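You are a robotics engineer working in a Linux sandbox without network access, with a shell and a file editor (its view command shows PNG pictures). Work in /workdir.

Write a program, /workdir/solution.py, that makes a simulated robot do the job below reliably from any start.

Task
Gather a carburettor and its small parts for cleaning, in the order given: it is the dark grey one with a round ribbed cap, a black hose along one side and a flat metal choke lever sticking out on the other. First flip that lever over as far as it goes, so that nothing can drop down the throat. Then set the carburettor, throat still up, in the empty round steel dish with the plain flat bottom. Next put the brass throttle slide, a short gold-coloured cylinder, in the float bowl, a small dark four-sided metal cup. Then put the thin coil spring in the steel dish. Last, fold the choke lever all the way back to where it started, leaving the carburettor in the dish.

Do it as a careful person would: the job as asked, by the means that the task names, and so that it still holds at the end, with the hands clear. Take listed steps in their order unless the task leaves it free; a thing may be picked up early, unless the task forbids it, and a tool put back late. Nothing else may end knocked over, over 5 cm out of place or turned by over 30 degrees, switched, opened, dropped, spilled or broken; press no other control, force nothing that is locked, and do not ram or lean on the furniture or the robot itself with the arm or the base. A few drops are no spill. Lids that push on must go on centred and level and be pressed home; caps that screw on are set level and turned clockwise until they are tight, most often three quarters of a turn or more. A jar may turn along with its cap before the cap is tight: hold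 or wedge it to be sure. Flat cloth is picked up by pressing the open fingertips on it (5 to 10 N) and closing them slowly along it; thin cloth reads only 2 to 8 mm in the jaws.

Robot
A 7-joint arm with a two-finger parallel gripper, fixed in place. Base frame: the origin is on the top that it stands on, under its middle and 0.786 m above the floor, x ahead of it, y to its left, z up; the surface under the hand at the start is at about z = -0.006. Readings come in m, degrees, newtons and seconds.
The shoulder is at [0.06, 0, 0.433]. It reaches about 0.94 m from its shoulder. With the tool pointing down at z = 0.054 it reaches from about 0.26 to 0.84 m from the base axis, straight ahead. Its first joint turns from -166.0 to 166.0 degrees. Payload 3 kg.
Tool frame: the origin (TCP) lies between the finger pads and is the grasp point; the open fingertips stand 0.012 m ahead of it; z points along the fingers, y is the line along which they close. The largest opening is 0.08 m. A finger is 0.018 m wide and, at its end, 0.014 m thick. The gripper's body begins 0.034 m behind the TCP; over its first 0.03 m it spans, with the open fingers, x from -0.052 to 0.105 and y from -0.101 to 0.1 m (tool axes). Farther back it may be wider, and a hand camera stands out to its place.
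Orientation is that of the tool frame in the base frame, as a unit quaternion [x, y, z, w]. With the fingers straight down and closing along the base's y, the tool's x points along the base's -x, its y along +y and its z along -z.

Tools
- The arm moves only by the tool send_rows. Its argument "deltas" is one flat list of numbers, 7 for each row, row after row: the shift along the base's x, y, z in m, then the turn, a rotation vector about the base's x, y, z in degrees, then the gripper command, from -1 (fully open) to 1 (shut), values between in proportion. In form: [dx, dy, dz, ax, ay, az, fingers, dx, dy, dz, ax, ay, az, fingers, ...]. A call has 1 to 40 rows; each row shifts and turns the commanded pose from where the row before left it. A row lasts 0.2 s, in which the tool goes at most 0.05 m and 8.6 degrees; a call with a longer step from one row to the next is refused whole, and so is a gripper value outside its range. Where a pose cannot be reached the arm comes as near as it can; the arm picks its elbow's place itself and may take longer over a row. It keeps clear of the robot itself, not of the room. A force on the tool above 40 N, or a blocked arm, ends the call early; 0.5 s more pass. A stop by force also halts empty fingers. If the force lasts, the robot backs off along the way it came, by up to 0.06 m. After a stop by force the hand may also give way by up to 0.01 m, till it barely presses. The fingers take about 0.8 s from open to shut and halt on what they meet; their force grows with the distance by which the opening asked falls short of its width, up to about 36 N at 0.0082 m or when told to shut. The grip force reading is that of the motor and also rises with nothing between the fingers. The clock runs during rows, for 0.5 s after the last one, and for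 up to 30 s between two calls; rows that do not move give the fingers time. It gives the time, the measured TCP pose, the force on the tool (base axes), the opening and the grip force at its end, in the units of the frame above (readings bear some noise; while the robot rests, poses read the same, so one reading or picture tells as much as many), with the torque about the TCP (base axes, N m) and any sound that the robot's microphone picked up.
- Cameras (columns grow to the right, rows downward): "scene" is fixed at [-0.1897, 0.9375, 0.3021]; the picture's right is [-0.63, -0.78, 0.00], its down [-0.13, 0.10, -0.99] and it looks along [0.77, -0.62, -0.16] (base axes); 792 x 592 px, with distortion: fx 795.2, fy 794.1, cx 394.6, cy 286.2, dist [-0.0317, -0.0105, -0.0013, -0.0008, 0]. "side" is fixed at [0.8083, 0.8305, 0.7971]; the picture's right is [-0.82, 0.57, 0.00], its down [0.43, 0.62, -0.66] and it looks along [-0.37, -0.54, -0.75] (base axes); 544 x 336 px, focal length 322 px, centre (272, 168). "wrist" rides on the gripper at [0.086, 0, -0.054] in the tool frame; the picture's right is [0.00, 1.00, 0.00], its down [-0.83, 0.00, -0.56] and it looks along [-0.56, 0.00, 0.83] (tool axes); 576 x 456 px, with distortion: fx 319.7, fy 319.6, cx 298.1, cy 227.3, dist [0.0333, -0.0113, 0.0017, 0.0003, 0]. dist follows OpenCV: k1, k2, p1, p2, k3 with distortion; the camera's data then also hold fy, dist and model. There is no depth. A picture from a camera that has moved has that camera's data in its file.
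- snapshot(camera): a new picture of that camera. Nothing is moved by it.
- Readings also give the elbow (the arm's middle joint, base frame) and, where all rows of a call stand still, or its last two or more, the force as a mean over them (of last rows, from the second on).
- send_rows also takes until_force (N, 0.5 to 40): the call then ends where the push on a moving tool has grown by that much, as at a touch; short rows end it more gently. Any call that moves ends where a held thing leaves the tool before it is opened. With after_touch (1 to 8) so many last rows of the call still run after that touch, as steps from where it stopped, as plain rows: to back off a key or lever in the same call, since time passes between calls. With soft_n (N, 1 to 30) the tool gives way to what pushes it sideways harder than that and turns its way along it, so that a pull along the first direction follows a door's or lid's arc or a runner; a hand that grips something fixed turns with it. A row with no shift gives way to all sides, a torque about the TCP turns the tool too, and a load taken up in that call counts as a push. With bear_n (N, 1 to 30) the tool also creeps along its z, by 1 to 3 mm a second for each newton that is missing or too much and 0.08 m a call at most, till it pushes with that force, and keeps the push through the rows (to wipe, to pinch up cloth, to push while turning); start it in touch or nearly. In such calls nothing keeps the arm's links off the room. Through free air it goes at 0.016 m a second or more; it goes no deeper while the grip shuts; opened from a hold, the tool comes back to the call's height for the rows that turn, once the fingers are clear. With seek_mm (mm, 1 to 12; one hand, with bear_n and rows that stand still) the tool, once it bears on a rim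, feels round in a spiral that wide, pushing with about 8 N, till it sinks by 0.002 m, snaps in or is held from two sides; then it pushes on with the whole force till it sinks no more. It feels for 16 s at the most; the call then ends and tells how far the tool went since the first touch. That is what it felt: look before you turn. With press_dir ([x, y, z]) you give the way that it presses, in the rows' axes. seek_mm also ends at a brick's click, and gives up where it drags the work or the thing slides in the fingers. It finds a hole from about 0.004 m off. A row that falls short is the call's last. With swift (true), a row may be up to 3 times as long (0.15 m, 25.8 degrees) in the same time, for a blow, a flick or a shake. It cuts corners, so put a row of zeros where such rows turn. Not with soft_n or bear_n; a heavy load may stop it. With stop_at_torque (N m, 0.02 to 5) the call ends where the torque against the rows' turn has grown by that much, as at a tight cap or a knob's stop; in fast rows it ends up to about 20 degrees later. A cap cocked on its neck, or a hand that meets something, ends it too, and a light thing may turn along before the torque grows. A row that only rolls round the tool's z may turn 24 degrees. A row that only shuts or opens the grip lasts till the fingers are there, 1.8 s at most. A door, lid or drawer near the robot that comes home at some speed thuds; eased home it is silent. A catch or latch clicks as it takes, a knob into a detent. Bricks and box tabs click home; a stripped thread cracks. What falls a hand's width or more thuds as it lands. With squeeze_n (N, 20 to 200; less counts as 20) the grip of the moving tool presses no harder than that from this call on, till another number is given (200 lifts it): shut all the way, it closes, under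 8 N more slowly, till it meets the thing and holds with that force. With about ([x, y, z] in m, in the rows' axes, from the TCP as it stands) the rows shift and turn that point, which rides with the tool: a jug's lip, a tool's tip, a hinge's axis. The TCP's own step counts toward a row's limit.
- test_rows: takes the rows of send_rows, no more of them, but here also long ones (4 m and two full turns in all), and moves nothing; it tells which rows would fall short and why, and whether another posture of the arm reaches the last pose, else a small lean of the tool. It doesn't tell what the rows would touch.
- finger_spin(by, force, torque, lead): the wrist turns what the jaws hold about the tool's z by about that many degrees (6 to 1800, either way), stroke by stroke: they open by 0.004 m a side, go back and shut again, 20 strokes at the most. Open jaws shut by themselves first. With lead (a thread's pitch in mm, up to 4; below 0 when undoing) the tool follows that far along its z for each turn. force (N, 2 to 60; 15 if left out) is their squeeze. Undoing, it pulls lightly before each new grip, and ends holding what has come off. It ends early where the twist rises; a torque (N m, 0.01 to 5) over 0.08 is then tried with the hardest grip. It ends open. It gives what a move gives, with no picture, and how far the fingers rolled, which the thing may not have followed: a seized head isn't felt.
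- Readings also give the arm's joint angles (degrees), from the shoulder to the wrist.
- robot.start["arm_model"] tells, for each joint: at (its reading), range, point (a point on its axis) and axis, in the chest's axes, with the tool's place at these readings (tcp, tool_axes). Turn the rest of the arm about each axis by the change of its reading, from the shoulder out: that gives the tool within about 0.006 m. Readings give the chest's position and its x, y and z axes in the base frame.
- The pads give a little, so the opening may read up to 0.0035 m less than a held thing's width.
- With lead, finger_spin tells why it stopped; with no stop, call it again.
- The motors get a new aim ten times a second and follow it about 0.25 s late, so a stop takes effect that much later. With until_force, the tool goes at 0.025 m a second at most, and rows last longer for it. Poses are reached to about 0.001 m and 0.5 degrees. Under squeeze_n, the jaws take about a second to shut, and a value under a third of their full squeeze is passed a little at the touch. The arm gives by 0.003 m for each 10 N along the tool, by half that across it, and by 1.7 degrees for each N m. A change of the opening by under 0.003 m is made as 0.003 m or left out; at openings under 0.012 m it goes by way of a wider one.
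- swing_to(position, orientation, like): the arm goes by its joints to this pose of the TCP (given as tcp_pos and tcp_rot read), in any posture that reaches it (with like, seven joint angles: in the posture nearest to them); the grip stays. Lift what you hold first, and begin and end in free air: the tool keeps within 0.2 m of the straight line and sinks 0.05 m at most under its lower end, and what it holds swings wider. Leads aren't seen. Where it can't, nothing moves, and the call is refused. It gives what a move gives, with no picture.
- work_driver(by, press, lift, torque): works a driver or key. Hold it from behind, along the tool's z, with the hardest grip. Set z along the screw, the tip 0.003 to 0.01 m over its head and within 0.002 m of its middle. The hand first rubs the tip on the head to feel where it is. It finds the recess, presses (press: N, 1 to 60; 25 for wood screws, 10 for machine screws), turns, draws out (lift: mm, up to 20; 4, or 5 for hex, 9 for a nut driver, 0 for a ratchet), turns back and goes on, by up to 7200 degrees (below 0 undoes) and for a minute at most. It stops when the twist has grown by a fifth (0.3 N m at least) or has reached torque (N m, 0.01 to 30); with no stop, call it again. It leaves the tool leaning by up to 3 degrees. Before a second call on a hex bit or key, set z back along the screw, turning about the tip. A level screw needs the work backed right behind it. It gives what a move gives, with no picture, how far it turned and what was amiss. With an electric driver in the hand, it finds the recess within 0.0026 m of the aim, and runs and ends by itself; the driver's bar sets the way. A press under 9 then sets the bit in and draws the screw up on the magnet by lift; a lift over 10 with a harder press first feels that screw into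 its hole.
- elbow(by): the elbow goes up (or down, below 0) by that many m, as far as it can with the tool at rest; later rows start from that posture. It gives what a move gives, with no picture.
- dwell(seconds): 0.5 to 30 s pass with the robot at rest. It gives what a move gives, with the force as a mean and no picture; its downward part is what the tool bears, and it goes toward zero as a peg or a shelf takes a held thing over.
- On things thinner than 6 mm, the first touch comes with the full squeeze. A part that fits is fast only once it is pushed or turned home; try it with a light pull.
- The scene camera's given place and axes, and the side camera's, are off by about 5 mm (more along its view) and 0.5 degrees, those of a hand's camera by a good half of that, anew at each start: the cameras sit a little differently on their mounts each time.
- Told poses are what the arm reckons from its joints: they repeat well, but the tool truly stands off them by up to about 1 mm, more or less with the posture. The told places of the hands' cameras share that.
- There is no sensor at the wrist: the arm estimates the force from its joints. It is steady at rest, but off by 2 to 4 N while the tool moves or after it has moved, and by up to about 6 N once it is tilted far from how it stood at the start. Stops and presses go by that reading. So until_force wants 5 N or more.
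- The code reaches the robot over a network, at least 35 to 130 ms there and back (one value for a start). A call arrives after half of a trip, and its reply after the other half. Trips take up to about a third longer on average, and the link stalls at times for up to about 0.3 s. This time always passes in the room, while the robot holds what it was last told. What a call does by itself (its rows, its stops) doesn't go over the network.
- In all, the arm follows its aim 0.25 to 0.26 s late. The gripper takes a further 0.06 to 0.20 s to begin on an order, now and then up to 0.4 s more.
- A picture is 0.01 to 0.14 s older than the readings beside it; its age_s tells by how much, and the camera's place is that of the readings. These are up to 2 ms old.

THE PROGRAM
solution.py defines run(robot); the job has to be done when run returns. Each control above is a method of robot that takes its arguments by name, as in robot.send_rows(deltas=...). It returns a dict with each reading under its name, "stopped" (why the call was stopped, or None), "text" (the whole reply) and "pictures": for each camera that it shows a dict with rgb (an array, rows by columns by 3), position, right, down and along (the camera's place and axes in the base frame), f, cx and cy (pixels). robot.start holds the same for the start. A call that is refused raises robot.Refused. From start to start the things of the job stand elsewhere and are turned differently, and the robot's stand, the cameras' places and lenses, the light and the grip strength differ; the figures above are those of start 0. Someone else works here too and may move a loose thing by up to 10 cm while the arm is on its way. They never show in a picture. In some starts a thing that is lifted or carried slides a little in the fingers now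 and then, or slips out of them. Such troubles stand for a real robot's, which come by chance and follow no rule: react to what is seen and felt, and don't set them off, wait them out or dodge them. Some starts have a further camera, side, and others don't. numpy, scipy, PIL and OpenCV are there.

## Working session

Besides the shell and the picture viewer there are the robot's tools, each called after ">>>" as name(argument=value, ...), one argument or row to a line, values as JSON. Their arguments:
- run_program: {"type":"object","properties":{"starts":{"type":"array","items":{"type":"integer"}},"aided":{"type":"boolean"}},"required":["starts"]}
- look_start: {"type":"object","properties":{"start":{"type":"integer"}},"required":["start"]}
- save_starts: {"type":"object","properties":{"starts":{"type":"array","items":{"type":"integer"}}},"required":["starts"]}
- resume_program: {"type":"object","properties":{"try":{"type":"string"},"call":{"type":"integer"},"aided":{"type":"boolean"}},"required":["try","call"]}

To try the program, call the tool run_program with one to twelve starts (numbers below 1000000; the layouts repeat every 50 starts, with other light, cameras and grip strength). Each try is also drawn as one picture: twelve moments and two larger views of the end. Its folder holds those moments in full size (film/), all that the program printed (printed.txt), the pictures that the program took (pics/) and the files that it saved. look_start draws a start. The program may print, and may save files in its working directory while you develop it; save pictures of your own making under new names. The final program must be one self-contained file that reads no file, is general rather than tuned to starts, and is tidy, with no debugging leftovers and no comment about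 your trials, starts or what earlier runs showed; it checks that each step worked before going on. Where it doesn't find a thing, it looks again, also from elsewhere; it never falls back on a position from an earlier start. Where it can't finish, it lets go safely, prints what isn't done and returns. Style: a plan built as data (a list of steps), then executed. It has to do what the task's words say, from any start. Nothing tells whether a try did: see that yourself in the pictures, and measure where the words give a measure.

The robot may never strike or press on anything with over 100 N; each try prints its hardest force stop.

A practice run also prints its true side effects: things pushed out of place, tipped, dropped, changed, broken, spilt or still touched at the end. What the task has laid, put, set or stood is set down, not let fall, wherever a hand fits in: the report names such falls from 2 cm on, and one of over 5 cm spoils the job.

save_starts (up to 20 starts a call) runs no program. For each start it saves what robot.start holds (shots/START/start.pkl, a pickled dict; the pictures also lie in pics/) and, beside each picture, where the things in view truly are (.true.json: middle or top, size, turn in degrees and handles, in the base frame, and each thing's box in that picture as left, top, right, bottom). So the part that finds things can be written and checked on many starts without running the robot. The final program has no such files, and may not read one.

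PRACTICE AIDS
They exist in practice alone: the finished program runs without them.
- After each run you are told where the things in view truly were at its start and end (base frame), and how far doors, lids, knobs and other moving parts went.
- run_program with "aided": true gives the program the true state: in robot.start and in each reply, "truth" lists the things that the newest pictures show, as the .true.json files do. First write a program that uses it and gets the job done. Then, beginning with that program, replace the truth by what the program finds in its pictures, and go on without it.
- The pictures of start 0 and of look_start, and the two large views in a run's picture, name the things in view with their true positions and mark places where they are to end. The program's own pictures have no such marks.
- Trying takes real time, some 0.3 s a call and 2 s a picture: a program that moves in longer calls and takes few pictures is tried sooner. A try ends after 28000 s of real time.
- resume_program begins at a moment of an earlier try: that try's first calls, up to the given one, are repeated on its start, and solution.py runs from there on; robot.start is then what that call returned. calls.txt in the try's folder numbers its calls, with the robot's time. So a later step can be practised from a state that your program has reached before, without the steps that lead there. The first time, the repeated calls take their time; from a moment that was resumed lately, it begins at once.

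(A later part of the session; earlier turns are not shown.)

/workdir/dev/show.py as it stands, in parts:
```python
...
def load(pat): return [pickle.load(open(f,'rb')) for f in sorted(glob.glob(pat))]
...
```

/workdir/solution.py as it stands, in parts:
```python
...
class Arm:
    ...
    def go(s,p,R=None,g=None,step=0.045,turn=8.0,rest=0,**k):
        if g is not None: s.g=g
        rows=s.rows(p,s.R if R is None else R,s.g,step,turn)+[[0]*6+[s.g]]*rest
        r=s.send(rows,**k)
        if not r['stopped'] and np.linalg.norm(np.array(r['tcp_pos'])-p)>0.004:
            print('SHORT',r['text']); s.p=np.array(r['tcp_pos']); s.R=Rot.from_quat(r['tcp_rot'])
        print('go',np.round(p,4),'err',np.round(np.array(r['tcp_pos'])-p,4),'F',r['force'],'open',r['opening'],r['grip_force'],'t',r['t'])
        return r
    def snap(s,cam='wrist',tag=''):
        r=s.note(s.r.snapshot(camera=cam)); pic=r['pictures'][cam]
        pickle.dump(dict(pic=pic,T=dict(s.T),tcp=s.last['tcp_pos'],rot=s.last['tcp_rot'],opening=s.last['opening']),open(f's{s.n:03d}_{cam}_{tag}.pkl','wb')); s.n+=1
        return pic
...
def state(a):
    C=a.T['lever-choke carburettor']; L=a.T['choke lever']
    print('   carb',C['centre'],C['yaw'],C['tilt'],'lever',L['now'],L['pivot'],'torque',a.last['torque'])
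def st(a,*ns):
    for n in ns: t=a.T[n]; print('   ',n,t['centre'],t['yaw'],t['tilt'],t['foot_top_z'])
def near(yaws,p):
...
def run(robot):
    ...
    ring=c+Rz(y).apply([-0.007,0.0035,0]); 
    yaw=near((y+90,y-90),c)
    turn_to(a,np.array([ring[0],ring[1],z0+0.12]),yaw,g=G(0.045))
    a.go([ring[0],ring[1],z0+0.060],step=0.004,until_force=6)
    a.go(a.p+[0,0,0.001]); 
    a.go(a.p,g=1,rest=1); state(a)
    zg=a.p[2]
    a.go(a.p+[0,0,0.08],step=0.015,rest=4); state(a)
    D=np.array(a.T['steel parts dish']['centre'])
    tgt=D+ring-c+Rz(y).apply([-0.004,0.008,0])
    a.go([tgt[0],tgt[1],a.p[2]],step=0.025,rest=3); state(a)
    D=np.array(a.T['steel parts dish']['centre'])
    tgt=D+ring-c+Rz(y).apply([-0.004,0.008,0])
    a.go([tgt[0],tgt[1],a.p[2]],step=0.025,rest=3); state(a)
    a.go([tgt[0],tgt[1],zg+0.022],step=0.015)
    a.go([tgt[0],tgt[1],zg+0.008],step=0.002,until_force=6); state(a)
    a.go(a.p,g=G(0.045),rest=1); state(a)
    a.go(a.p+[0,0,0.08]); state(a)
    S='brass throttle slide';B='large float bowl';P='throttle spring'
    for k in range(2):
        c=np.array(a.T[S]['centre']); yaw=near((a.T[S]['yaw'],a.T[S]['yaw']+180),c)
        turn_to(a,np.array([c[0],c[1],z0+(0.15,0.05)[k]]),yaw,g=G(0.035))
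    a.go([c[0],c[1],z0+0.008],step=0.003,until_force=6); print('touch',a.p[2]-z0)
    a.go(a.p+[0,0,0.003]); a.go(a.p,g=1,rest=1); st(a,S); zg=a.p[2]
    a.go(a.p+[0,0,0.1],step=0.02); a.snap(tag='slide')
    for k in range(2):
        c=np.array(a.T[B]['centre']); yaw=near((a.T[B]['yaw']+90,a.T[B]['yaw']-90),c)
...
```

View /workdir/v/a.png

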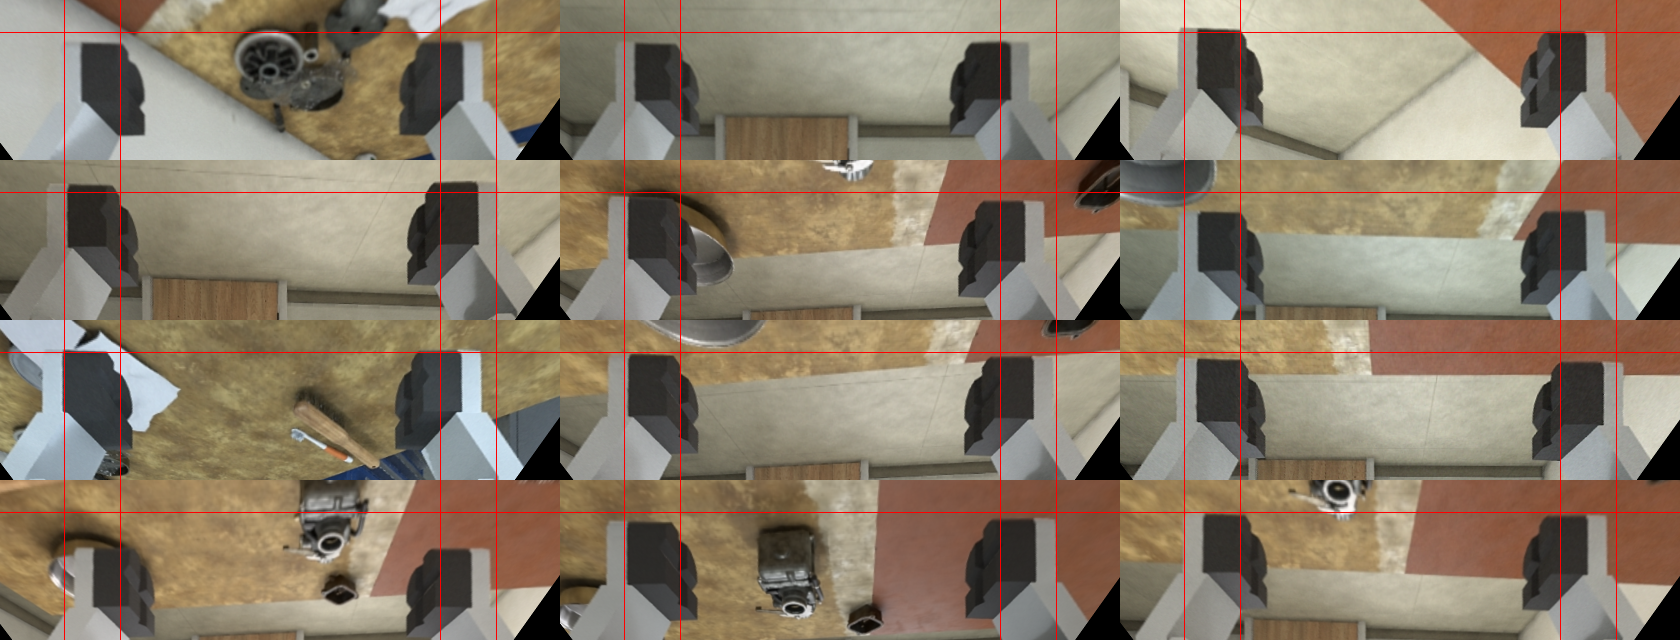

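View /workdir/v/b.png

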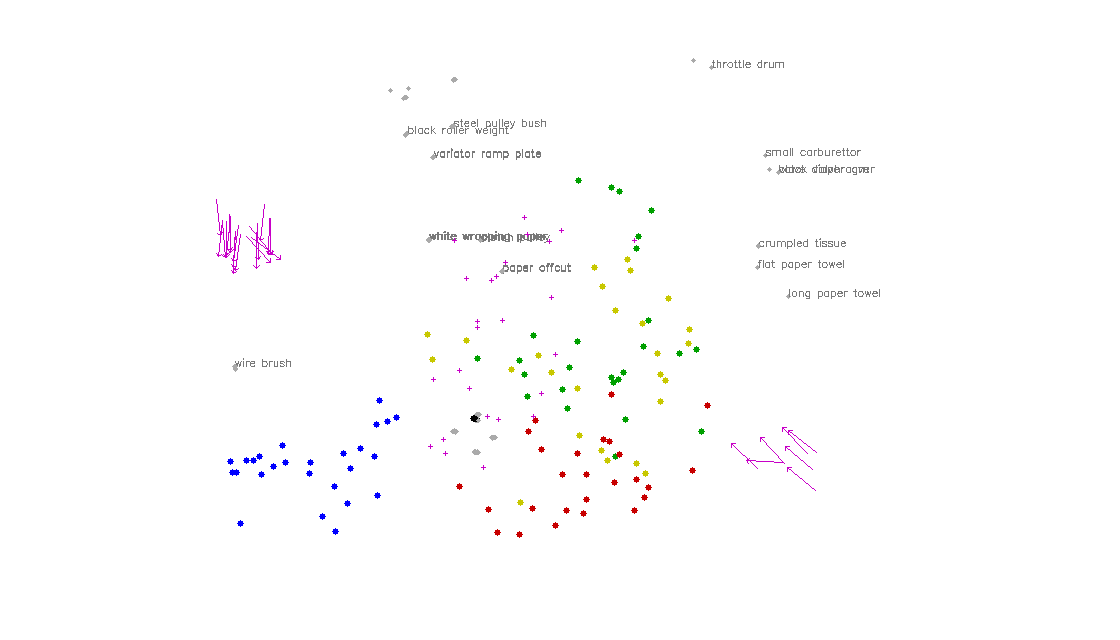

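```bash
cd /workdir && mkdir -p src && cat > src/1_head.py <<'E'
"""Gather a carburettor and its small parts for cleaning.

The job is the list PLAN at the end of this file. Each step looks with the hand camera,
acts, and checks its result; it is repeated a few times before the program gives up.
Lengths are in metres and angles in degrees, unless a name says mm.
"""
from dataclasses import dataclass, replace
from itertools import product
from typing import Callable

import cv2
import numpy as np
from scipy.optimize import least_squares, minimize
from scipy.spatial.transform import Rotation

# The arm: shoulder to wrist when stretched, wrist to the tool's axis and along it to the TCP.
ARM_SPAN, WRIST_OFFSET, TOOL_LENGTH = 0.719, 0.088, 0.207
YAW_RANGE = (-110, 200)          # the tool's yaw against the arm's own heading
MAX_OPENING = 0.08
TIP, PAD_HALF_WIDTH, FINGER_THICKNESS = 0.012, 0.009, 0.014
CAMERA_AT = np.array([0.086, 0.0, -0.054])
CAMERA_ALONG = np.array([-0.562, 0.0, 0.827])
TOUCH_FORCE = 6.0
HOVER = 0.09                     # height over a grip or a goal for the last look at it
TRAVEL_HEIGHT = 0.15

# The carburettor: x runs from its middle to the cap, y to the hose, z up from its foot.
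THROAT = np.array([-0.007, 0.0035, 0.072])
THROAT_WIDTH = 0.032
PIVOT = np.array([0.0275, -0.014, 0.057])
LEVER_HEADING, LEVER_TRAVEL, LEVER_GRIP_RADIUS = -108.0, 50.0, 0.032
DISH_RADIUS, DISH_RIM, DISH_FLOOR = 0.075, 0.042, 0.014
DISH_MIDDLE = np.array([-0.001, 0.009, 0.0])     # seen from the carburettor once it is in the dish
BOWL_INSIDE, BOWL_RIM = np.array([0.047, 0.042]), 0.024
SLIDE_LENGTH, SLIDE_WIDTH = 0.037, 0.017
SPRING_LENGTH, SPRING_WIDTH = 0.059, 0.0105


class Setback(Exception):
    """An attempt at a step did not work out."""


def wrap(angle):
    return (angle + 180.0) % 360.0 - 180.0


def heading(angle):
    return np.array([np.cos(np.radians(angle)), np.sin(np.radians(angle)), 0.0])


def up(height):
    return np.array([0.0, 0.0, height])


def apart(a, b):
    return float(np.hypot(a[0] - b[0], a[1] - b[1]))


def box(xs, ys, zs):
    return np.array(list(product(xs, ys, zs)), float)


@dataclass(frozen=True)
class Place:
    """Where a thing is: the middle of its foot and the heading of its long axis."""
    at: np.ndarray
    yaw: float

    def point(self, own):
        axes = np.array([heading(self.yaw), heading(self.yaw + 90), up(1)])
        return self.at + np.asarray(own) @ axes


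@dataclass(frozen=True)
class Pose:
    """A tool pose. The camera looks towards yaw; a positive pitch raises the camera's side."""
    at: np.ndarray
    yaw: float
    pitch: float = 0.0
    roll: float = 0.0

    @property
    def rotation(self):
        return Rotation.from_euler("ZXY", [self.yaw, self.roll, self.pitch + 180], degrees=True)

    def point(self, own):
        return self.at + self.rotation.apply(own)

    def moved(self, shift):
        return replace(self, at=self.at + shift)

    def putting(self, own, target):
        """The pose of the same orientation that has the tool's point `own` at `target`."""
        return self.moved(target - self.point(own))

E
cat > src/2_arm.py <<'E'

# ---------------------------------------------------------------- moving

class Arm:
    """Moves the tool by poses and keeps the latest readings."""

    def __init__(self, robot):
        self.robot = robot
        self.reading = robot.start
        self.width = robot.start["opening"]
        self.shoulder = np.add(robot.start["chest position"], robot.start["arm_model"]["point"][1])

    @property
    def pose(self):
        upright = Rotation.from_quat(self.reading["tcp_rot"]) * Rotation.from_quat([0, 1, 0, 0])
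        yaw, roll, pitch = upright.as_euler("ZXY", degrees=True)
        return Pose(np.array(self.reading["tcp_pos"]), yaw, pitch, roll)

    @property
    def opening(self):
        return self.reading["opening"]

    def bearing(self, point):
        return np.degrees(np.arctan2(point[1] - self.shoulder[1], point[0] - self.shoulder[0]))

    def twist(self, pose):
        """The pose's yaw against the arm's heading, counted the way the last joint can turn."""
        middle = np.mean(YAW_RANGE)
        return middle + wrap(pose.yaw - self.bearing(pose.at) - middle)

    def spare_twist(self, pose):
        return min(self.twist(pose) - YAW_RANGE[0], YAW_RANGE[1] - self.twist(pose))

    def spare_reach(self, pose):
        x, y, z = pose.rotation.inv().apply(pose.at - self.shoulder)
        return ARM_SPAN - np.hypot(np.hypot(x, y) - WRIST_OFFSET, z - TOOL_LENGTH)

    def strain(self, *poses):
        """A cost for coming near the arm's limits; infinite beyond them."""
        twist, reach = min(map(self.spare_twist, poses)), min(map(self.spare_reach, poses))
        if twist < 0 or reach < 0:
            return np.inf
        return max(0.0, 25 - twist) / 25 + max(0.0, 0.008 - reach) / 0.004

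    def between(self, start, end, share):
        """A pose on the way from start to end, which curves round the robot's own body."""
        def terms(pose):
            return np.array([self.bearing(pose.at), apart(pose.at, self.shoulder), pose.at[2],
                             self.twist(pose), pose.pitch, pose.roll])
        bearing, radius, z, twist, pitch, roll = (1 - share) * terms(start) + share * terms(end)
        at = self.shoulder * [1, 1, 0] + radius * heading(bearing) + up(z)
        return Pose(at, bearing + twist, pitch, roll)

    def rows(self, poses, step, turn):
        rows, start = [], self.pose
        for end in poses:
            count = 1
            while True:
                way = [self.between(start, end, share) for share in np.linspace(0, 1, count + 1)]
                shifts = np.diff([pose.at for pose in way], axis=0)
                turns = np.array([(b.rotation * a.rotation.inv()).as_rotvec(degrees=True)
                                  for a, b in zip(way, way[1:])])
                excess = max(np.linalg.norm(shifts, axis=1).max() / step,
                             np.linalg.norm(turns, axis=1).max() / turn)
                if excess <= 1:
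                    break
                count = int(np.ceil(count * excess))
            rows += [[*shift, *spin, self.fingers()] for shift, spin in zip(shifts, turns)]
            start = end
        return rows

    def fingers(self):
        return float(np.clip(1 - 2 * self.width / MAX_OPENING, -1, 1))

    def send(self, rows, **options):
        """Runs the rows; tells whether they were stopped."""
        for first in range(0, len(rows), 40):
            self.reading = self.robot.send_rows(deltas=np.ravel(rows[first:first + 40]).tolist(), **options)
            if self.reading["stopped"]:
                return True
        return False

    def reaches(self, *poses):
        rows = self.rows(poses, step=0.15, turn=45)
        return "in reach" in self.robot.test_rows(deltas=np.ravel(rows).tolist())["text"]

    def move(self, *poses, step=0.045, turn=8.0):
        if self.send(self.rows(poses, step, turn)):
            raise Setback(f"a move was stopped ({self.reading['stopped']})")
        if np.linalg.norm(self.pose.at - poses[-1].at) > 0.008:
            raise Setback("the arm fell short of a pose")

    def feel(self, *poses, step=0.003):
        """Moves slowly until something is touched; tells whether that happened."""
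        return self.send(self.rows(poses, step, turn=4.0), until_force=TOUCH_FORCE)

    def rise(self, height, step=0.03):
        self.move(self.pose.moved(up(height)), step=step)

    def route(self, pose, height):
        """The way to a pose that crosses the bench no lower than `height`."""
        ends = [self.pose, pose]
        return [end.moved(up(height - end.at[2])) for end in ends if end.at[2] < height - 0.002] + [pose]

    def grip(self, width):
        self.width = width
        self.send([[0.0] * 6 + [self.fingers()]])

E
cat > src/4_job.py <<'E'

# ---------------------------------------------------------------- choosing grips

def finger_tips(opening):
    outside = opening / 2 + FINGER_THICKNESS
    return box((-PAD_HALF_WIDTH, PAD_HALF_WIDTH), (-outside, outside), (TIP,))


HAND_UNDERSIDE = np.vstack([box((-0.022, 0.022), np.linspace(-0.101, 0.101, 11), (-0.034,)),
                            box((-0.052, 0.07, 0.105), (-0.016, 0.016), (-0.04,))])


@dataclass(frozen=True)
class RodGrip:
    """A way to take a lying cylinder by its sides."""
    pose: Pose
    opening: float
    gap: float               # between the lowest fingertip and the bench
    middle: np.ndarray       # of the held cylinder, in the tool frame


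def rod_grip(place, width, offset, bite, turn, pitch, roll):
    """Grips `offset` from the cylinder's middle, the pads reaching `bite` below its axis.

    `turn` is the tool's yaw against the cylinder's; the jaws straighten what is askew.
    """
    skew = np.radians(abs(wrap(2 * turn)) / 2)
    opening = width / np.cos(skew) + 2 * PAD_HALF_WIDTH * np.tan(skew) + 0.012
    pose = Pose(np.zeros(3), place.yaw + turn, pitch, roll)
    pad_low = pose.point(box((-PAD_HALF_WIDTH, PAD_HALF_WIDTH), (0,), (TIP,)))[:, 2].min()
    tip_low = pose.point(finger_tips(opening))[:, 2].min()
    room = width / 2 - (pad_low - tip_low)
    if room < 0.003:
        return None
    gap = max(0.0005, room - bite)
    pad = np.array([-0.008 * np.sin(np.radians(pitch)), 0.0, 0.0])
    pad[2] = (tip_low - gap + width / 2 - pose.point(pad)[2]) / pose.point(up(1))[2]
    middle = pad - offset * pose.rotation.inv().apply(heading(pose.yaw))
    side = np.sign(np.cos(np.radians(turn)))
    return RodGrip(pose.putting(pad, place.point([side * offset, 0, width / 2])), opening, gap, middle)


def slide_release(bowl, grip, turn, pitch):
    """The pose that holds the slide in the bowl's mouth, the fingertips just over its rim."""
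    pose = Pose(np.zeros(3), bowl.yaw + turn, pitch).putting(grip.middle, bowl.at)
    tip_low = pose.point(finger_tips(SLIDE_WIDTH))[:, 2].min()
    return pose.moved(up(bowl.at[2] + BOWL_RIM + 0.001 - tip_low))


def room_in_bowl(turn):
    """The least play between the bowl's wall and the slide, lying at this angle in it."""
    along, across, _ = np.abs(heading(turn))
    needed = SLIDE_LENGTH * np.array([along, across]) + SLIDE_WIDTH * np.array([across, along])
    return (BOWL_INSIDE - needed).min() / 2


def spring_release(dish, carburettor, grip):
    """The pose that stands the spring's free end on the dish's floor, beside the hose."""
    tilt = 32.0
    pose = Pose(np.zeros(3), carburettor.yaw, grip.pose.pitch - tilt)
    rise = SPRING_LENGTH / 2 * np.sin(np.radians(tilt)) + SPRING_WIDTH / 2
    return pose.putting(grip.middle, Place(dish.at, carburettor.yaw).point([0.0, 0.048, DISH_FLOOR + rise]))


def lever_grip(carburettor, angle, side):
    direction = carburettor.yaw + LEVER_HEADING + angle
    return Pose(carburettor.point(PIVOT) + LEVER_GRIP_RADIUS * heading(direction) + up(0.006), direction + side)


def throat_grip(carburettor, side):
    return Pose(carburettor.point(THROAT), carburettor.yaw + side)


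# ---------------------------------------------------------------- the steps

class Job:
    def __init__(self, robot):
        self.arm = Arm(robot)
        self.eyes = Eyes(robot, self.arm)

    def travel(self, pose, height=TRAVEL_HEIGHT, step=0.045):
        self.arm.move(*self.arm.route(pose, self.eyes.bench + height), step=step)

    def crowding(self, pose, opening):
        """A cost for bringing the hand near the bench, the dish, the carburettor or the bowl."""
        points = pose.point(np.vstack([HAND_UNDERSIDE, finger_tips(opening)]))
        clearance = points[:len(HAND_UNDERSIDE), 2].min() - self.eyes.bench - 0.01
        for thing, radius, height in ((DISH, DISH_RADIUS, DISH_RIM), (BOWL, 0.036, BOWL_RIM),
                                      (CARBURETTOR, 0.062, 0.06), (CARBURETTOR, 0.026, THROAT[2])):
            if thing in self.eyes.places:
                x, y, z = (points - self.eyes.places[thing].at).T
                clearance = min(clearance, np.maximum(np.hypot(x, y) - radius, z - height).min())
        return max(0.0, 0.005 - clearance) / 0.002

    def choose(self, options, what):
        """Of (cost, way, choice), the cheapest choice whose way the arm can go."""
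        for cost, way, choice in sorted(options, key=lambda option: option[0])[:40]:
            if np.isfinite(cost) and self.arm.reaches(*way):
                return choice
        raise Setback(f"the arm can't reach {what}")

    def expect_grip(self, what, width):
        if abs(self.arm.opening - width) > 0.004:
            raise Setback(f"the {what} is not in the jaws")

    def touch_down(self, pose, what, early=0.004, late=0.006):
        """Lowers the tool until it touches, which has to be about at the pose."""
        for _ in range(2):
            self.arm.feel(pose.moved(up(-late)), step=0.002)
            if self.arm.pose.at[2] < pose.at[2] + early:
                return
        raise Setback(f"something is in the way at {what}")

    def turn_lever(self, goal):
        """Pinches the lever and swings it about its pivot, so that the carburettor stays put."""
        arm, eyes = self.arm, self.eyes
        carburettor = eyes.find(CARBURETTOR)
        angle = eyes.lever_angle()
        beyond = goal + (10 if goal else -10)

        def option(side):
            swing = [lever_grip(carburettor, a, side) for a in (angle, beyond)]
            return arm.strain(*swing) + abs(arm.twist(swing[0])) / 360, [swing[0].moved(up(HOVER)), *swing], side

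        side = self.choose(map(option, (0, 180)), "the choke lever")
        arm.width = 0.024
        self.travel(lever_grip(carburettor, angle, side).moved(up(HOVER)))
        carburettor = eyes.confirm(CARBURETTOR)
        angle = eyes.lever_angle()
        swing = [lever_grip(carburettor, a, side) for a in np.linspace(angle, beyond, 16)]
        arm.move(swing[0].moved(up(0.028)))
        if arm.feel(swing[0], step=0.005) and arm.pose.at[2] > swing[0].at[2] + 0.002:
            raise Setback("something is in the way at the choke lever")
        arm.grip(0)
        self.expect_grip("choke lever", 0.0065)
        arm.move(*swing[1:])
        arm.grip(0.024)
        arm.rise(HOVER)
        eyes.find(CARBURETTOR)
        if abs(eyes.lever_angle() - goal) > 4:
            raise Setback("the choke lever is short of its stop")

    def set_carburettor_in_dish(self):
        arm, eyes = self.arm, self.eyes
        dish = eyes.find(DISH)
        carburettor = eyes.find(CARBURETTOR)
        carry = DISH_RIM + 0.014
        bearing = arm.bearing(dish.at)
        yaw = bearing + np.clip(arm.twist(Pose(dish.at, carburettor.yaw)), -60, 150)

        def over_dish(side, height, shift=1.0):
            foot = Place(dish.at, yaw).point(up(height) - DISH_MIDDLE * [1, shift, 1])
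            return throat_grip(Place(foot, yaw), side)

        def option(side):
            grip = throat_grip(carburettor, side)
            way = [grip.moved(up(HOVER)), grip, over_dish(side, carry), over_dish(side, DISH_FLOOR)]
            return arm.strain(*way) + abs(arm.twist(grip)) / 360, way, side

        side = self.choose(map(option, (90, -90)), "the carburettor and the dish")
        arm.width = THROAT_WIDTH + 0.014
        self.travel(throat_grip(carburettor, side).moved(up(HOVER)))
        grip = throat_grip(eyes.confirm(CARBURETTOR), side)
        arm.move(grip.moved(up(0.018)))
        self.touch_down(grip, "the carburettor's throat")
        arm.rise(0.0005)
        arm.grip(0)
        self.expect_grip(CARBURETTOR.name, THROAT_WIDTH)
        eyes.take_up(CARBURETTOR)
        arm.rise(carry, step=0.015)
        arm.move(over_dish(side, carry, shift=0), step=0.03, turn=5)
        dish = eyes.confirm(DISH, within=0.12)
        self.expect_grip(CARBURETTOR.name, THROAT_WIDTH)
        arm.move(over_dish(side, carry, shift=0), step=0.02)
        arm.feel(over_dish(side, DISH_FLOOR + 0.008, shift=0), over_dish(side, DISH_FLOOR + 0.008), step=0.005)
        self.touch_down(over_dish(side, DISH_FLOOR), "the dish's floor", early=0.012)
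        arm.grip(THROAT_WIDTH + 0.014)
        eyes.put_down(CARBURETTOR)
        arm.rise(HOVER)
        eyes.find(CARBURETTOR)

    def pick_rod(self, thing, width, make_grip):
        """Takes a lying cylinder and lifts it; gives the grip that holds it."""
        arm, eyes = self.arm, self.eyes
        grip = make_grip(eyes.places[thing])
        arm.width = grip.opening
        self.travel(grip.pose.moved(up(HOVER)))
        grip = make_grip(eyes.confirm(thing))
        on_bench = grip.pose.moved(up(-grip.gap))
        arm.move(on_bench.moved(up(width + 0.006)), step=0.025)
        self.touch_down(on_bench, f"the {thing.name}")
        eyes.feel_bench(arm.pose.point(finger_tips(grip.opening))[:, 2].min())
        arm.rise(grip.gap)
        arm.grip(0)
        self.expect_grip(thing.name, width)
        eyes.take_up(thing)
        arm.rise(0.03, step=0.015)
        self.expect_grip(thing.name, width)
        return grip

    def put_slide_in_bowl(self):
        arm, eyes = self.arm, self.eyes
        bowl = eyes.find(BOWL)
        slide = eyes.find(SLIDE)

        def make_grip(place, turn, pitch, roll):
            return rod_grip(place, SLIDE_WIDTH, 0.009 * (pitch >= 20), 0.004 + 0.0015 * (pitch > 0), turn, pitch, roll)

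        def releases(grip):
            for turn, tilt in product(range(0, 360, 10), (0, -10, 10, -20, 20)):
                pose = slide_release(bowl, grip, turn, grip.pose.pitch + tilt)
                way = [pose.moved(up(HOVER / 2)), pose]
                if pose.pitch >= 0:
                    cost = abs(tilt) / 20 + max(0.0, 0.005 - room_in_bowl(turn)) / 0.002 + arm.strain(*way)
                    yield cost + self.crowding(pose, grip.opening), way, (turn, pose.pitch)

        def options():
            best_release = {}
            for end, skew, pitch, roll in product((0, 180), (0, -15, 15, -30, 30), (0, 10, 20, 30), (0, -5, 5, -10, 10)):
                grip = make_grip(slide, end + skew, pitch, roll)
                if grip:
                    if pitch not in best_release:
                        best_release[pitch] = min(cost for cost, _, _ in releases(grip))
                    way = [grip.pose.moved(up(HOVER)), grip.pose]
                    cost = abs(skew) / 15 + pitch / 30 + abs(roll) / 8 + abs(arm.twist(grip.pose)) / 720
                    cost += arm.strain(*way) + self.crowding(grip.pose, grip.opening) + best_release[pitch]
                    yield cost, way, (end + skew, pitch, roll)

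        choice = self.choose(options(), "the throttle slide and the float bowl")
        grip = self.pick_rod(SLIDE, SLIDE_WIDTH, lambda place: make_grip(place, *choice))
        turn, pitch = self.choose(releases(grip), "the float bowl")
        self.travel(slide_release(bowl, grip, turn, pitch).moved(up(HOVER / 2)), height=0.08)
        bowl = eyes.confirm(BOWL)
        self.expect_grip(SLIDE.name, SLIDE_WIDTH)
        release = slide_release(bowl, grip, turn, pitch)
        arm.move(release.moved(up(0.014)), step=0.02)
        arm.feel(release)
        arm.grip(SLIDE_WIDTH + 0.006)
        eyes.put_down(SLIDE)
        arm.rise(HOVER)
        eyes.find(BOWL)

    def put_spring_in_dish(self):
        arm, eyes = self.arm, self.eyes
        spring = eyes.find(SPRING)

        def make_grip(place, turn, pitch, roll):
            return rod_grip(place, SPRING_WIDTH, SPRING_LENGTH / 2 - 0.007, 0.005, turn, pitch, roll)

        def options():
            for end, skew, pitch, roll in product((0, 180), range(-40, 41, 10), (32, 40), (0, -4, 4)):
                grip = make_grip(spring, end + skew, pitch, roll)
                if grip:
                    way = [grip.pose.moved(up(HOVER)), grip.pose]
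                    cost = abs(skew) / 15 + pitch / 30 + abs(roll) / 3 + abs(arm.twist(grip.pose)) / 720
                    yield cost + arm.strain(*way) + self.crowding(grip.pose, grip.opening), way, (end + skew, pitch, roll)

        choice = self.choose(options(), "the spring")
        grip = self.pick_rod(SPRING, SPRING_WIDTH, lambda place: make_grip(place, *choice))
        self.travel(spring_release(eyes.places[DISH], eyes.places[CARBURETTOR], grip).moved(up(HOVER)))
        release = spring_release(eyes.confirm(DISH), eyes.confirm(CARBURETTOR), grip)
        self.expect_grip(SPRING.name, SPRING_WIDTH)
        arm.move(release.moved(up(0.06)))
        arm.feel(release, step=0.005)
        eyes.look()
        arm.grip(SPRING_WIDTH + 0.005)
        eyes.put_down(SPRING)
        arm.rise(HOVER, step=0.02)
        eyes.look()

E
cat > src/5_plan.py <<'E'

@dataclass(frozen=True)
class Step:
    wording: str
    action: Callable
    arguments: tuple = ()


PLAN = [
    Step("flip the choke lever over", Job.turn_lever, (LEVER_TRAVEL,)),
    Step("set the carburettor in the steel dish", Job.set_carburettor_in_dish),
    Step("put the throttle slide in the float bowl", Job.put_slide_in_bowl),
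    Step("put the spring in the steel dish", Job.put_spring_in_dish),
    Step("fold the choke lever back", Job.turn_lever, (0.0,)),
]
ATTEMPTS = 3


def run(robot):
    job = Job(robot)
    job.eyes.get_bearings()
    for number, step in enumerate(PLAN):
        for _ in range(ATTEMPTS):
            try:
                step.action(job, *step.arguments)
                break
            except (Setback, robot.Refused) as trouble:
                print(f"{step.wording}: {trouble}")
                job.arm.grip(job.arm.opening + 0.012)
                job.eyes.held = None
                job.arm.rise(0.08)
        else:
            print("Not done:", "; ".join(left.wording for left in PLAN[number:]))
            return
E
cat > dev/eyes_truth.py <<'E'
import pickle
@dataclass(frozen=True)
class Thing:
    name:str
CARBURETTOR,DISH,SLIDE,BOWL,SPRING=[Thing(n) for n in ['lever-choke carburettor','steel parts dish','brass throttle slide','large float bowl','throttle spring']]
LOG=open('log.txt','w')
def log(*a): print(*a,file=LOG,flush=True)
TRUTH={}
def note(r):
    for t in r.get('truth') or []:
        o=TRUTH.get(t['name'])
        TRUTH[t['name']]=t
        if o and t['name'] in [x.name for x in (CARBURETTOR,DISH,SLIDE,BOWL,SPRING)]+['choke lever','paper offcut'] and (np.abs(np.subtract(o['centre'],t['centre'])).max()>0.0015 or abs(o.get('yaw',0)-t.get('yaw',0))>1):
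            log('        ~',t['name'],t['centre'],t.get('yaw'),t.get('tilt'),t.get('foot_top_z'),t.get('now'))
_send=Arm.send
def send(self,rows,**o):
    s=_send(self,rows,**o); r=self.reading; p=self.pose
    log(f"t{r['t']} n{len(rows)} {'feel' if o else ''} {r['tcp_pos']} ypr {p.yaw:.0f} {p.pitch:.0f} {p.roll:.0f} F{r['force']} o{r['opening']} q7 {r['joint angles'][6]} {(r['stopped'] or '')[:60]}", [l for l in r['text'].split('\n') if 'reach' in l or 'sound' in l or 'heard' in l] or '')
    note(r); return s
Arm.send=send
_reaches=Arm.reaches
def reaches(self,*p):
    ok=_reaches(self,*p)
    if not ok: log('   unreachable',np.round(p[-1].at,3),round(self.twist(p[-1])),p[-1].pitch,p[-1].roll,round(self.spare_reach(p[-1]),4),self.robot.test_rows(deltas=np.ravel(self.rows(p,0.15,45)).tolist())['text'][:300])
    return ok
Arm.reaches=reaches
class Eyes:
    def __init__(s,robot,arm):
        s.robot=robot; s.arm=arm; s.n=0; s.places={}; s.held=None; note(robot.start); s.bench=TRUTH[CARBURETTOR.name]['foot_top_z'][0]
    def look(s,tag='look'):
        r=s.robot.snapshot(camera='wrist'); note(r); pic=dict(r['pictures']['wrist'])
        pic['png']=cv2.imencode('.png',pic.pop('rgb'))[1]
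        pickle.dump(dict(pic=pic,T=dict(TRUTH),reading={k:s.arm.reading[k] for k in('tcp_pos','tcp_rot','opening')},held=s.held and s.held.name,tag=tag),open(f's{s.n:03d}_{tag}.pkl','wb')); s.n+=1
    def true(s,thing):
        t=TRUTH[thing.name]; s.places[thing]=Place(np.array(t['centre'][:2]+[t['foot_top_z'][0] if thing is CARBURETTOR else s.bench]),t['yaw']-90*(thing is CARBURETTOR)); return s.places[thing]
    def vantage(s,target,dist,twist=0,pitch=0):
        return Pose(np.zeros(3),s.arm.bearing(target)+twist,pitch).putting(CAMERA_AT+dist*CAMERA_ALONG,target)
    def goto(s,target,dist,twists=(0,90,-90,180)):
        for tw in twists:
            for d in (dist,dist+0.05,dist+0.1):
                p=s.vantage(target,d,tw)
                if apart(p.at,s.arm.shoulder)>0.25 and s.arm.spare_reach(p)>0.005 and s.arm.reaches(p):
                    s.arm.move(*s.arm.route(p,s.bench+TRAVEL_HEIGHT)); return
    def get_bearings(s):
        a=s.arm; p=a.pose; b=a.bearing(p.at)
        for tw in (-90,0,90,180):
            a.move(Pose(np.array([p.at[0],p.at[1],0.33]),b+tw)); s.look('pan')
        c=s.true(CARBURETTOR)
        for tw in (180,90,0):
            s.goto(c.at+up(0.05),0.22,(tw,)); s.look('calib')
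        for k,r in enumerate((0.29,0.5,0.7)):
            n=np.degrees(0.3/(r+0.05))
            for j in (-2,-1,0,1,2)[::1-2*(k%2)]:
                b=a.bearing(c.at)+j*n
                if apart(a.shoulder+(r+0.05)*heading(b),c.at)<0.5:
                    a.move(Pose(a.shoulder*[1,1,0]+r*heading(b)+up(0.25),b)); s.look('survey')
        for t in (DISH,SLIDE,BOWL,SPRING): s.true(t)
    def find(s,thing):
        for _ in range(2):
            old=s.true(thing); s.arm.width=MAX_OPENING
            s.goto(old.at+up(0.05 if thing is CARBURETTOR else 0.02),0.26 if thing is DISH else 0.22); s.look('find_'+thing.name.split()[-1])
            if apart(s.true(thing).at,old.at)<0.01: break
        return s.places[thing]
    def confirm(s,thing,within=0.012):
        old=s.places[thing]; s.look('confirm_'+thing.name.split()[-1])
        if apart(s.true(thing).at,old.at)>within and not s.held: raise Setback(thing.name+' moved')
        return s.places[thing]
    def lever_angle(s): return TRUTH['choke lever']['now']
    def take_up(s,t): s.held=t
    def put_down(s,t): s.held=None
    def feel_bench(s,z): log('   bench felt',round(z-s.bench,4))
E
cat src/1_head.py src/2_arm.py dev/eyes_truth.py src/4_job.py src/5_plan.py > solution.py; python3 -c "
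import pickle
print({tuple(pickle.load(open(f'shots/{s}/start.pkl','rb'))['chest position'])+tuple(pickle.load(open(f'shots/{s}/start.pkl','rb'))['arm_model']['point'][1]) for s in range(40)})
import solution as S, numpy as np
p=S.Pose(np.zeros(3),0,34); print(p.rotation.apply(S.CAMERA_ALONG), S.Pose(np.zeros(3),0).rotation.as_quat())
print(S.rod_grip(S.Place(np.zeros(3),0),0.0105,0.022,0.005,0,32,0)); print(S.rod_grip(S.Place(np.zeros(3),0),0.017,0.0,0.004,0,0,0))
"; rm -f log.txt
```

```text
{(0.0001, 0.0, 0.433, 0.06, 0.0, 0.0), (0.0, 0.0, 0.4333, 0.06, 0.0, 0.0), (0.0001, -0.0001, 0.4331, 0.06, 0.0, 0.0), (-0.0001, -0.0, 0.433, 0.06, 0.0, 0.0), (-0.0001, -0.0, 0.4331, 0.06, 0.0, 0.0), (0.0002, 0.0, 0.4329, 0.06, 0.0, 0.0), (-0.0001, 0.0001, 0.4328, 0.06, 0.0, 0.0), (-0.0001, 0.0001, 0.4329, 0.06, 0.0, 0.0), (-0.0, 0.0002, 0.433, 0.06, 0.0, 0.0), (0.0001, -0.0001, 0.433, 0.06, 0.0, 0.0), (-0.0002, -0.0001, 0.433, 0.06, 0.0, 0.0), (-0.0, -0.0002, 0.433, 0.06, 0.0, 0.0), (-0.0002, -0.0, 0.433, 0.06, 0.0, 0.0), (-0.0, 0.0001, 0.433, 0.06, 0.0, 0.0), (-0.0002, 0.0, 0.4331, 0.06, 0.0, 0.0), (0.0002, 0.0, 0.4328, 0.06, 0.0, 0.0), (-0.0001, 0.0002, 0.4329, 0.06, 0.0, 0.0), (-0.0001, 0.0001, 0.4331, 0.06, 0.0, 0.0), (-0.0, 0.0002, 0.4331, 0.06, 0.0, 0.0), (0.0001, 0.0001, 0.4332, 0.06, 0.0, 0.0), (-0.0001, -0.0001, 0.433, 0.06, 0.0, 0.0), (-0.0001, -0.0, 0.4329, 0.06, 0.0, 0.0), (0.0, -0.0001, 0.4331, 0.06, 0.0, 0.0), (0.0001, 0.0001, 0.4331, 0.06, 0.0, 0.0), (-0.0, 0.0, 0.4329, 0.06, 0.0, 0.0), (0.0, 0.0, 0.433, 0.06, 0.0, 0.0), (0.0001, -0.0002, 0.4328, 0.06, 0.0, 0.0), (-0.0002, -0.0002, 0.4331, 0.06, 0.0, 0.0), (-0.0, -0.0001, 0.433, 0.06, 0.0, 0.0)}
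[ 0.00346658  0.         -0.99988048] [0.000000e+00 1.000000e+00 0.000000e+00 6.123234e-17]
RodGrip(pose=Pose(at=array([0.02337212, 0.        , 0.01544585]), yaw=0, pitch=32, roll=0), opening=np.float64(0.0225), gap=0.0005, middle=array([0.0144177 , 0.        , 0.02103191]))
RodGrip(pose=Pose(at=array([-9.79717439e-19,  0.00000000e+00,  1.65000000e-02]), yaw=0, pitch=0, roll=0), opening=np.float64(0.029), gap=np.float64(0.0045000000000000005), middle=array([0.   , 0.   , 0.008]))
```

>>> run_program(
  starts=[5,12,32],
  aided=true,
)

```text
start 5: the program crashed; ended at 23 s after 20 calls; force stops 0; side effects: none; picture: runs/007_start5/film.png
truly, at the start (base frame, m): choke lever middle [0.374, 0.361, 0.049], turned to 0.0 degrees (shut 0.0, open 50.0); lever-choke carburettor middle [0.354, 0.396, 0.028], turned 88.0 degrees; steel parts dish middle [0.418, 0.12, 0.013], turned -7.0 degrees; brass throttle slide middle [0.224, 0.387, 0.001], turned 179.0 degrees; large float bowl middle [0.454, 0.757, 0.004], turned -38.0 degrees; throttle spring middle [0.31, 0.545, -0.002], turned -139.0 degrees; choke plate middle [0.348, 0.4, 0.049], turned to 0.0 degrees (shut 0.0, open 85.0); idle screw middle [0.387, 0.425, 0.032], turned to 0.0 degrees (shut 0.0, open 720.0); ribbed carburettor cap middle [0.41, 0.396, 0.024], turned 88.0 degrees; paper offcut middle [0.11, 0.451, 0.016], its own corners [[0.146, 0.402, 0.008], [0.118, 0.499, -0.008], [0.094, 0.488, 0.012], [0.083, 0.412, 0.05]], 100% lying open; white wrapping paper middle [0.053, 0.331, 0.012], its own corners [[0.118, 0.261, -0.008], [0.145, 0.386, -0.001], [0.01, 0.414, 0.034], [-0.026, 0.258, -0.001]], 100% lying open; clutch pulley middle [0.057, 0.416, 0.014], turned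 88.0 degrees; wire brush middle [0.253, 0.0, 0.012], turned 91.0 degrees; variator ramp plate middle [-0.084, 0.343, -0.001], turned 96.0 degrees
truly, at the end (base frame, m): choke lever middle [0.374, 0.361, 0.049], turned to 0.0 degrees (shut 0.0, open 50.0); lever-choke carburettor middle [0.354, 0.396, 0.028], turned 88.0 degrees; steel parts dish middle [0.418, 0.12, 0.013], turned -7.0 degrees; brass throttle slide middle [0.224, 0.387, 0.001], turned 179.0 degrees; large float bowl middle [0.454, 0.757, 0.004], turned -38.0 degrees; throttle spring middle [0.31, 0.545, -0.002], turned -139.0 degrees; wire brush middle [0.253, 0.0, 0.012], turned 91.0 degrees; small cleaning brush middle [0.186, -0.037, 0.001], turned 96.0 degrees; ribbed carburettor cap middle [0.41, 0.396, 0.024], turned 88.0 degrees; idle screw middle [0.387, 0.425, 0.032], turned to 0.0 degrees (shut 0.0, open 720.0); white wrapping paper middle [0.053, 0.331, 0.012], its own corners [[0.118, 0.261, -0.008], [0.145, 0.386, -0.001], [0.01, 0.414, 0.034], [-0.026, 0.258, -0.001]], 100% lying open
truly, parts that move: choke lever turns from 0 (shut) to 50 (open) degrees: 0 at the start, 0 to 0 on the way, 0 at the end; choke plate turns from 0 (shut) to 85 (open) degrees: 0 at the start, 0 to 0 on the way, 0 at the end; idle screw turns from 0 (shut) to 720 (open) degrees: 0 at the start, 0 to 0 on the way, 0 at the end; slide in the throat slides from 0 (shut) to 1 (open) mm: 0 at the start, 0 to 0 on the way, 0 at the end
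Traceback (most recent call last):
  File "solution.py", line 565, in run
    job.eyes.get_bearings()
    ~~~~~~~~~~~~~~~~~~~~~^^
  File "solution.py", line 259, in get_bearings
    a.move(Pose(a.shoulder*[1,1,0]+r*heading(b)+up(0.25),b)); s.look('survey')
    ~~~~~~^^^^^^^^^^^^^^^^^^^^^^^^^^^^^^^^^^^^^^^^^^^^^^^^^^
  File "solution.py", line 186, in move
    raise Setback("the arm fell short of a pose")
<run_path>.Setback: the arm fell short of a pose

start 12: the program ran to its end; ended at 153 s after 135 calls; force stops 0; side effects: none; picture: runs/007_start12/film.png
truly, at the start (base frame, m): choke lever middle [0.551, -0.014, 0.055], turned to 0.0 degrees (shut 0.0, open 50.0); lever-choke carburettor middle [0.518, -0.038, 0.033], turned -176.0 degrees; steel parts dish middle [0.703, 0.025, 0.018], turned 178.0 degrees; brass throttle slide middle [0.341, -0.022, 0.006], turned 112.0 degrees; large float bowl middle [0.354, 0.105, 0.009], turned -78.0 degrees; throttle spring middle [0.184, -0.169, 0.003], turned -53.0 degrees; paper offcut middle [0.489, -0.286, 0.021], its own corners [[0.534, -0.246, 0.014], [0.441, -0.283, -0.003], [0.454, -0.306, 0.017], [0.53, -0.31, 0.055]], 100% lying open; choke plate middle [0.515, -0.044, 0.054], turned to 0.0 degrees (shut 0.0, open 85.0); clutch pulley middle [0.529, -0.335, 0.019], turned -176.0 degrees; idle screw middle [0.486, -0.008, 0.037], turned to 0.0 degrees (shut 0.0, open 720.0); white wrapping paper middle [0.615, -0.33, 0.017], its own corners [[0.678, -0.258, -0.003], [0.55, -0.245, 0.004], [0.537, -0.382, 0.039], [0.696, -0.401, 0.004]], 100% lying open; ribbed carburettor cap middle [0.513, 0.018, 0.029], turned -176.0 degrees; variator ramp plate middle [0.616, -0.468,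 0.004], turned -168.0 degrees; steel pulley bush middle [0.587, -0.522, 0.017], turned -176.0 degrees; black roller weight middle [0.663, -0.504, 0.004], turned -96.0 degrees
truly, at the end (base frame, m): choke lever middle [0.746, 0.049, 0.069], turned to 0.0 degrees (shut 0.0, open 50.0); lever-choke carburettor middle [0.711, 0.029, 0.047], turned 179.0 degrees; steel parts dish middle [0.703, 0.024, 0.018], turned 179.0 degrees; brass throttle slide middle [0.355, 0.105, 0.009], turned -78.0 degrees; large float bowl middle [0.354, 0.105, 0.009], turned -78.0 degrees; throttle spring middle [0.671, 0.024, 0.016], turned 90.0 degrees; choke plate middle [0.707, 0.022, 0.068], turned to 0.0 degrees (shut 0.0, open 85.0); idle screw middle [0.682, 0.061, 0.051], turned to 0.0 degrees (shut 0.0, open 720.0); ribbed carburettor cap middle [0.71, 0.085, 0.043], turned 179.0 degrees; wire brush middle [0.923, -0.097, 0.017], turned -173.0 degrees; paper offcut middle [0.489, -0.286, 0.021], its own corners [[0.534, -0.246, 0.014], [0.441, -0.283, -0.003], [0.454, -0.306, 0.017], [0.53, -0.31, 0.055]], 100% lying open; white wrapping paper middle [0.615, -0.33, 0.017], its own corners [[0.678, -0.258, -0.003], [0.55, -0.245, 0.004], [0.537, -0.382, 0.039], [0.696, -0.401, 0.004]], 100% lying open; small cleaning brush middle [0.967, -0.159, 0.006], turned -168.0 degrees; clutch pulley middle [0.529, -0.335, 0.019], turned -176.0 degrees
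truly, parts that move: choke lever turns from 0 (shut) to 50 (open) degrees: 0 at the start, 0 to 50 on the way, 0 at the end; choke plate turns from 0 (shut) to 85 (open) degrees: 0 at the start, 0 to 85 on the way, 0 at the end; idle screw turns from 0 (shut) to 720 (open) degrees: 0 at the start, 0 to 0 on the way, 0 at the end; slide in the throat slides from 0 (shut) to 1 (open) mm: 0 at the start, 0 to 0 on the way, 0 at the end

start 32: the program crashed; ended at 23 s after 20 calls; force stops 0; side effects: none; picture: runs/007_start32/film.png
truly, at the start (base frame, m): choke lever middle [0.282, 0.394, 0.05], turned to 0.0 degrees (shut 0.0, open 50.0); lever-choke carburettor middle [0.256, 0.426, 0.028], turned 97.0 degrees; steel parts dish middle [0.477, 0.06, 0.013], turned -162.0 degrees; brass throttle slide middle [0.283, 0.642, 0.001], turned 90.0 degrees; large float bowl middle [0.368, 0.627, 0.004], turned -156.0 degrees; throttle spring middle [0.232, 0.804, -0.002], turned 11.0 degrees; paper offcut middle [0.007, 0.441, 0.016], its own corners [[0.05, 0.398, 0.009], [0.007, 0.489, -0.008], [-0.015, 0.474, 0.012], [-0.014, 0.398, 0.05]], 100% lying open; clutch pulley middle [-0.04, 0.398, 0.014], turned 97.0 degrees; white wrapping paper middle [-0.03, 0.313, 0.012], its own corners [[0.046, 0.254, -0.008], [0.052, 0.382, -0.001], [-0.087, 0.388, 0.034], [-0.096, 0.228, -0.001]], 100% lying open; choke plate middle [0.25, 0.429, 0.049], turned to 0.0 degrees (shut 0.0, open 85.0); variator ramp plate middle [-0.167, 0.303, -0.001], turned 105.0 degrees; idle screw middle [0.284, 0.46, 0.032], turned to 0.0 degrees (shut 0.0, open 720.0); steel pulley bush middle [-0.223, 0.33, 0.012], turned 97.0 degrees; black roller weight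 middle [-0.2, 0.254, -0.001], turned 177.0 degrees; ribbed carburettor cap middle [0.312, 0.435, 0.024], turned 97.0 degrees; clear plastic wrapper middle [-0.26, 0.244, 0.011], its own corners [[-0.2, 0.189, -0.002], [-0.217, 0.303, -0.007], [-0.356, 0.276, 0.0], [-0.307, 0.189, 0.017]], 100% lying open
truly, at the end (base frame, m): choke lever middle [0.282, 0.394, 0.05], turned to 0.0 degrees (shut 0.0, open 50.0); lever-choke carburettor middle [0.256, 0.426, 0.028], turned 97.0 degrees; steel parts dish middle [0.477, 0.06, 0.013], turned -162.0 degrees; brass throttle slide middle [0.283, 0.642, 0.001], turned 90.0 degrees; large float bowl middle [0.368, 0.627, 0.004], turned -156.0 degrees; throttle spring middle [0.232, 0.804, -0.002], turned 11.0 degrees; wire brush middle [0.221, 0.019, 0.012], turned 100.0 degrees; small cleaning brush middle [0.161, -0.029, 0.001], turned 105.0 degrees; ribbed carburettor cap middle [0.312, 0.435, 0.024], turned 97.0 degrees; idle screw middle [0.284, 0.46, 0.032], turned to 0.0 degrees (shut 0.0, open 720.0)
truly, parts that move: choke lever turns from 0 (shut) to 50 (open) degrees: 0 at the start, 0 to 0 on the way, 0 at the end; choke plate turns from 0 (shut) to 85 (open) degrees: 0 at the start, 0 to 0 on the way, 0 at the end; idle screw turns from 0 (shut) to 720 (open) degrees: 0 at the start, 0 to 0 on the way, 0 at the end
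Traceback (most recent call last):
  File "solution.py", line 565, in run
    job.eyes.get_bearings()
    ~~~~~~~~~~~~~~~~~~~~~^^
  File "solution.py", line 259, in get_bearings
    a.move(Pose(a.shoulder*[1,1,0]+r*heading(b)+up(0.25),b)); s.look('survey')
    ~~~~~~^^^^^^^^^^^^^^^^^^^^^^^^^^^^^^^^^^^^^^^^^^^^^^^^^^
  File "solution.py", line 186, in move
    raise Setback("the arm fell short of a pose")
<run_path>.Setback: the arm fell short of a pose
```

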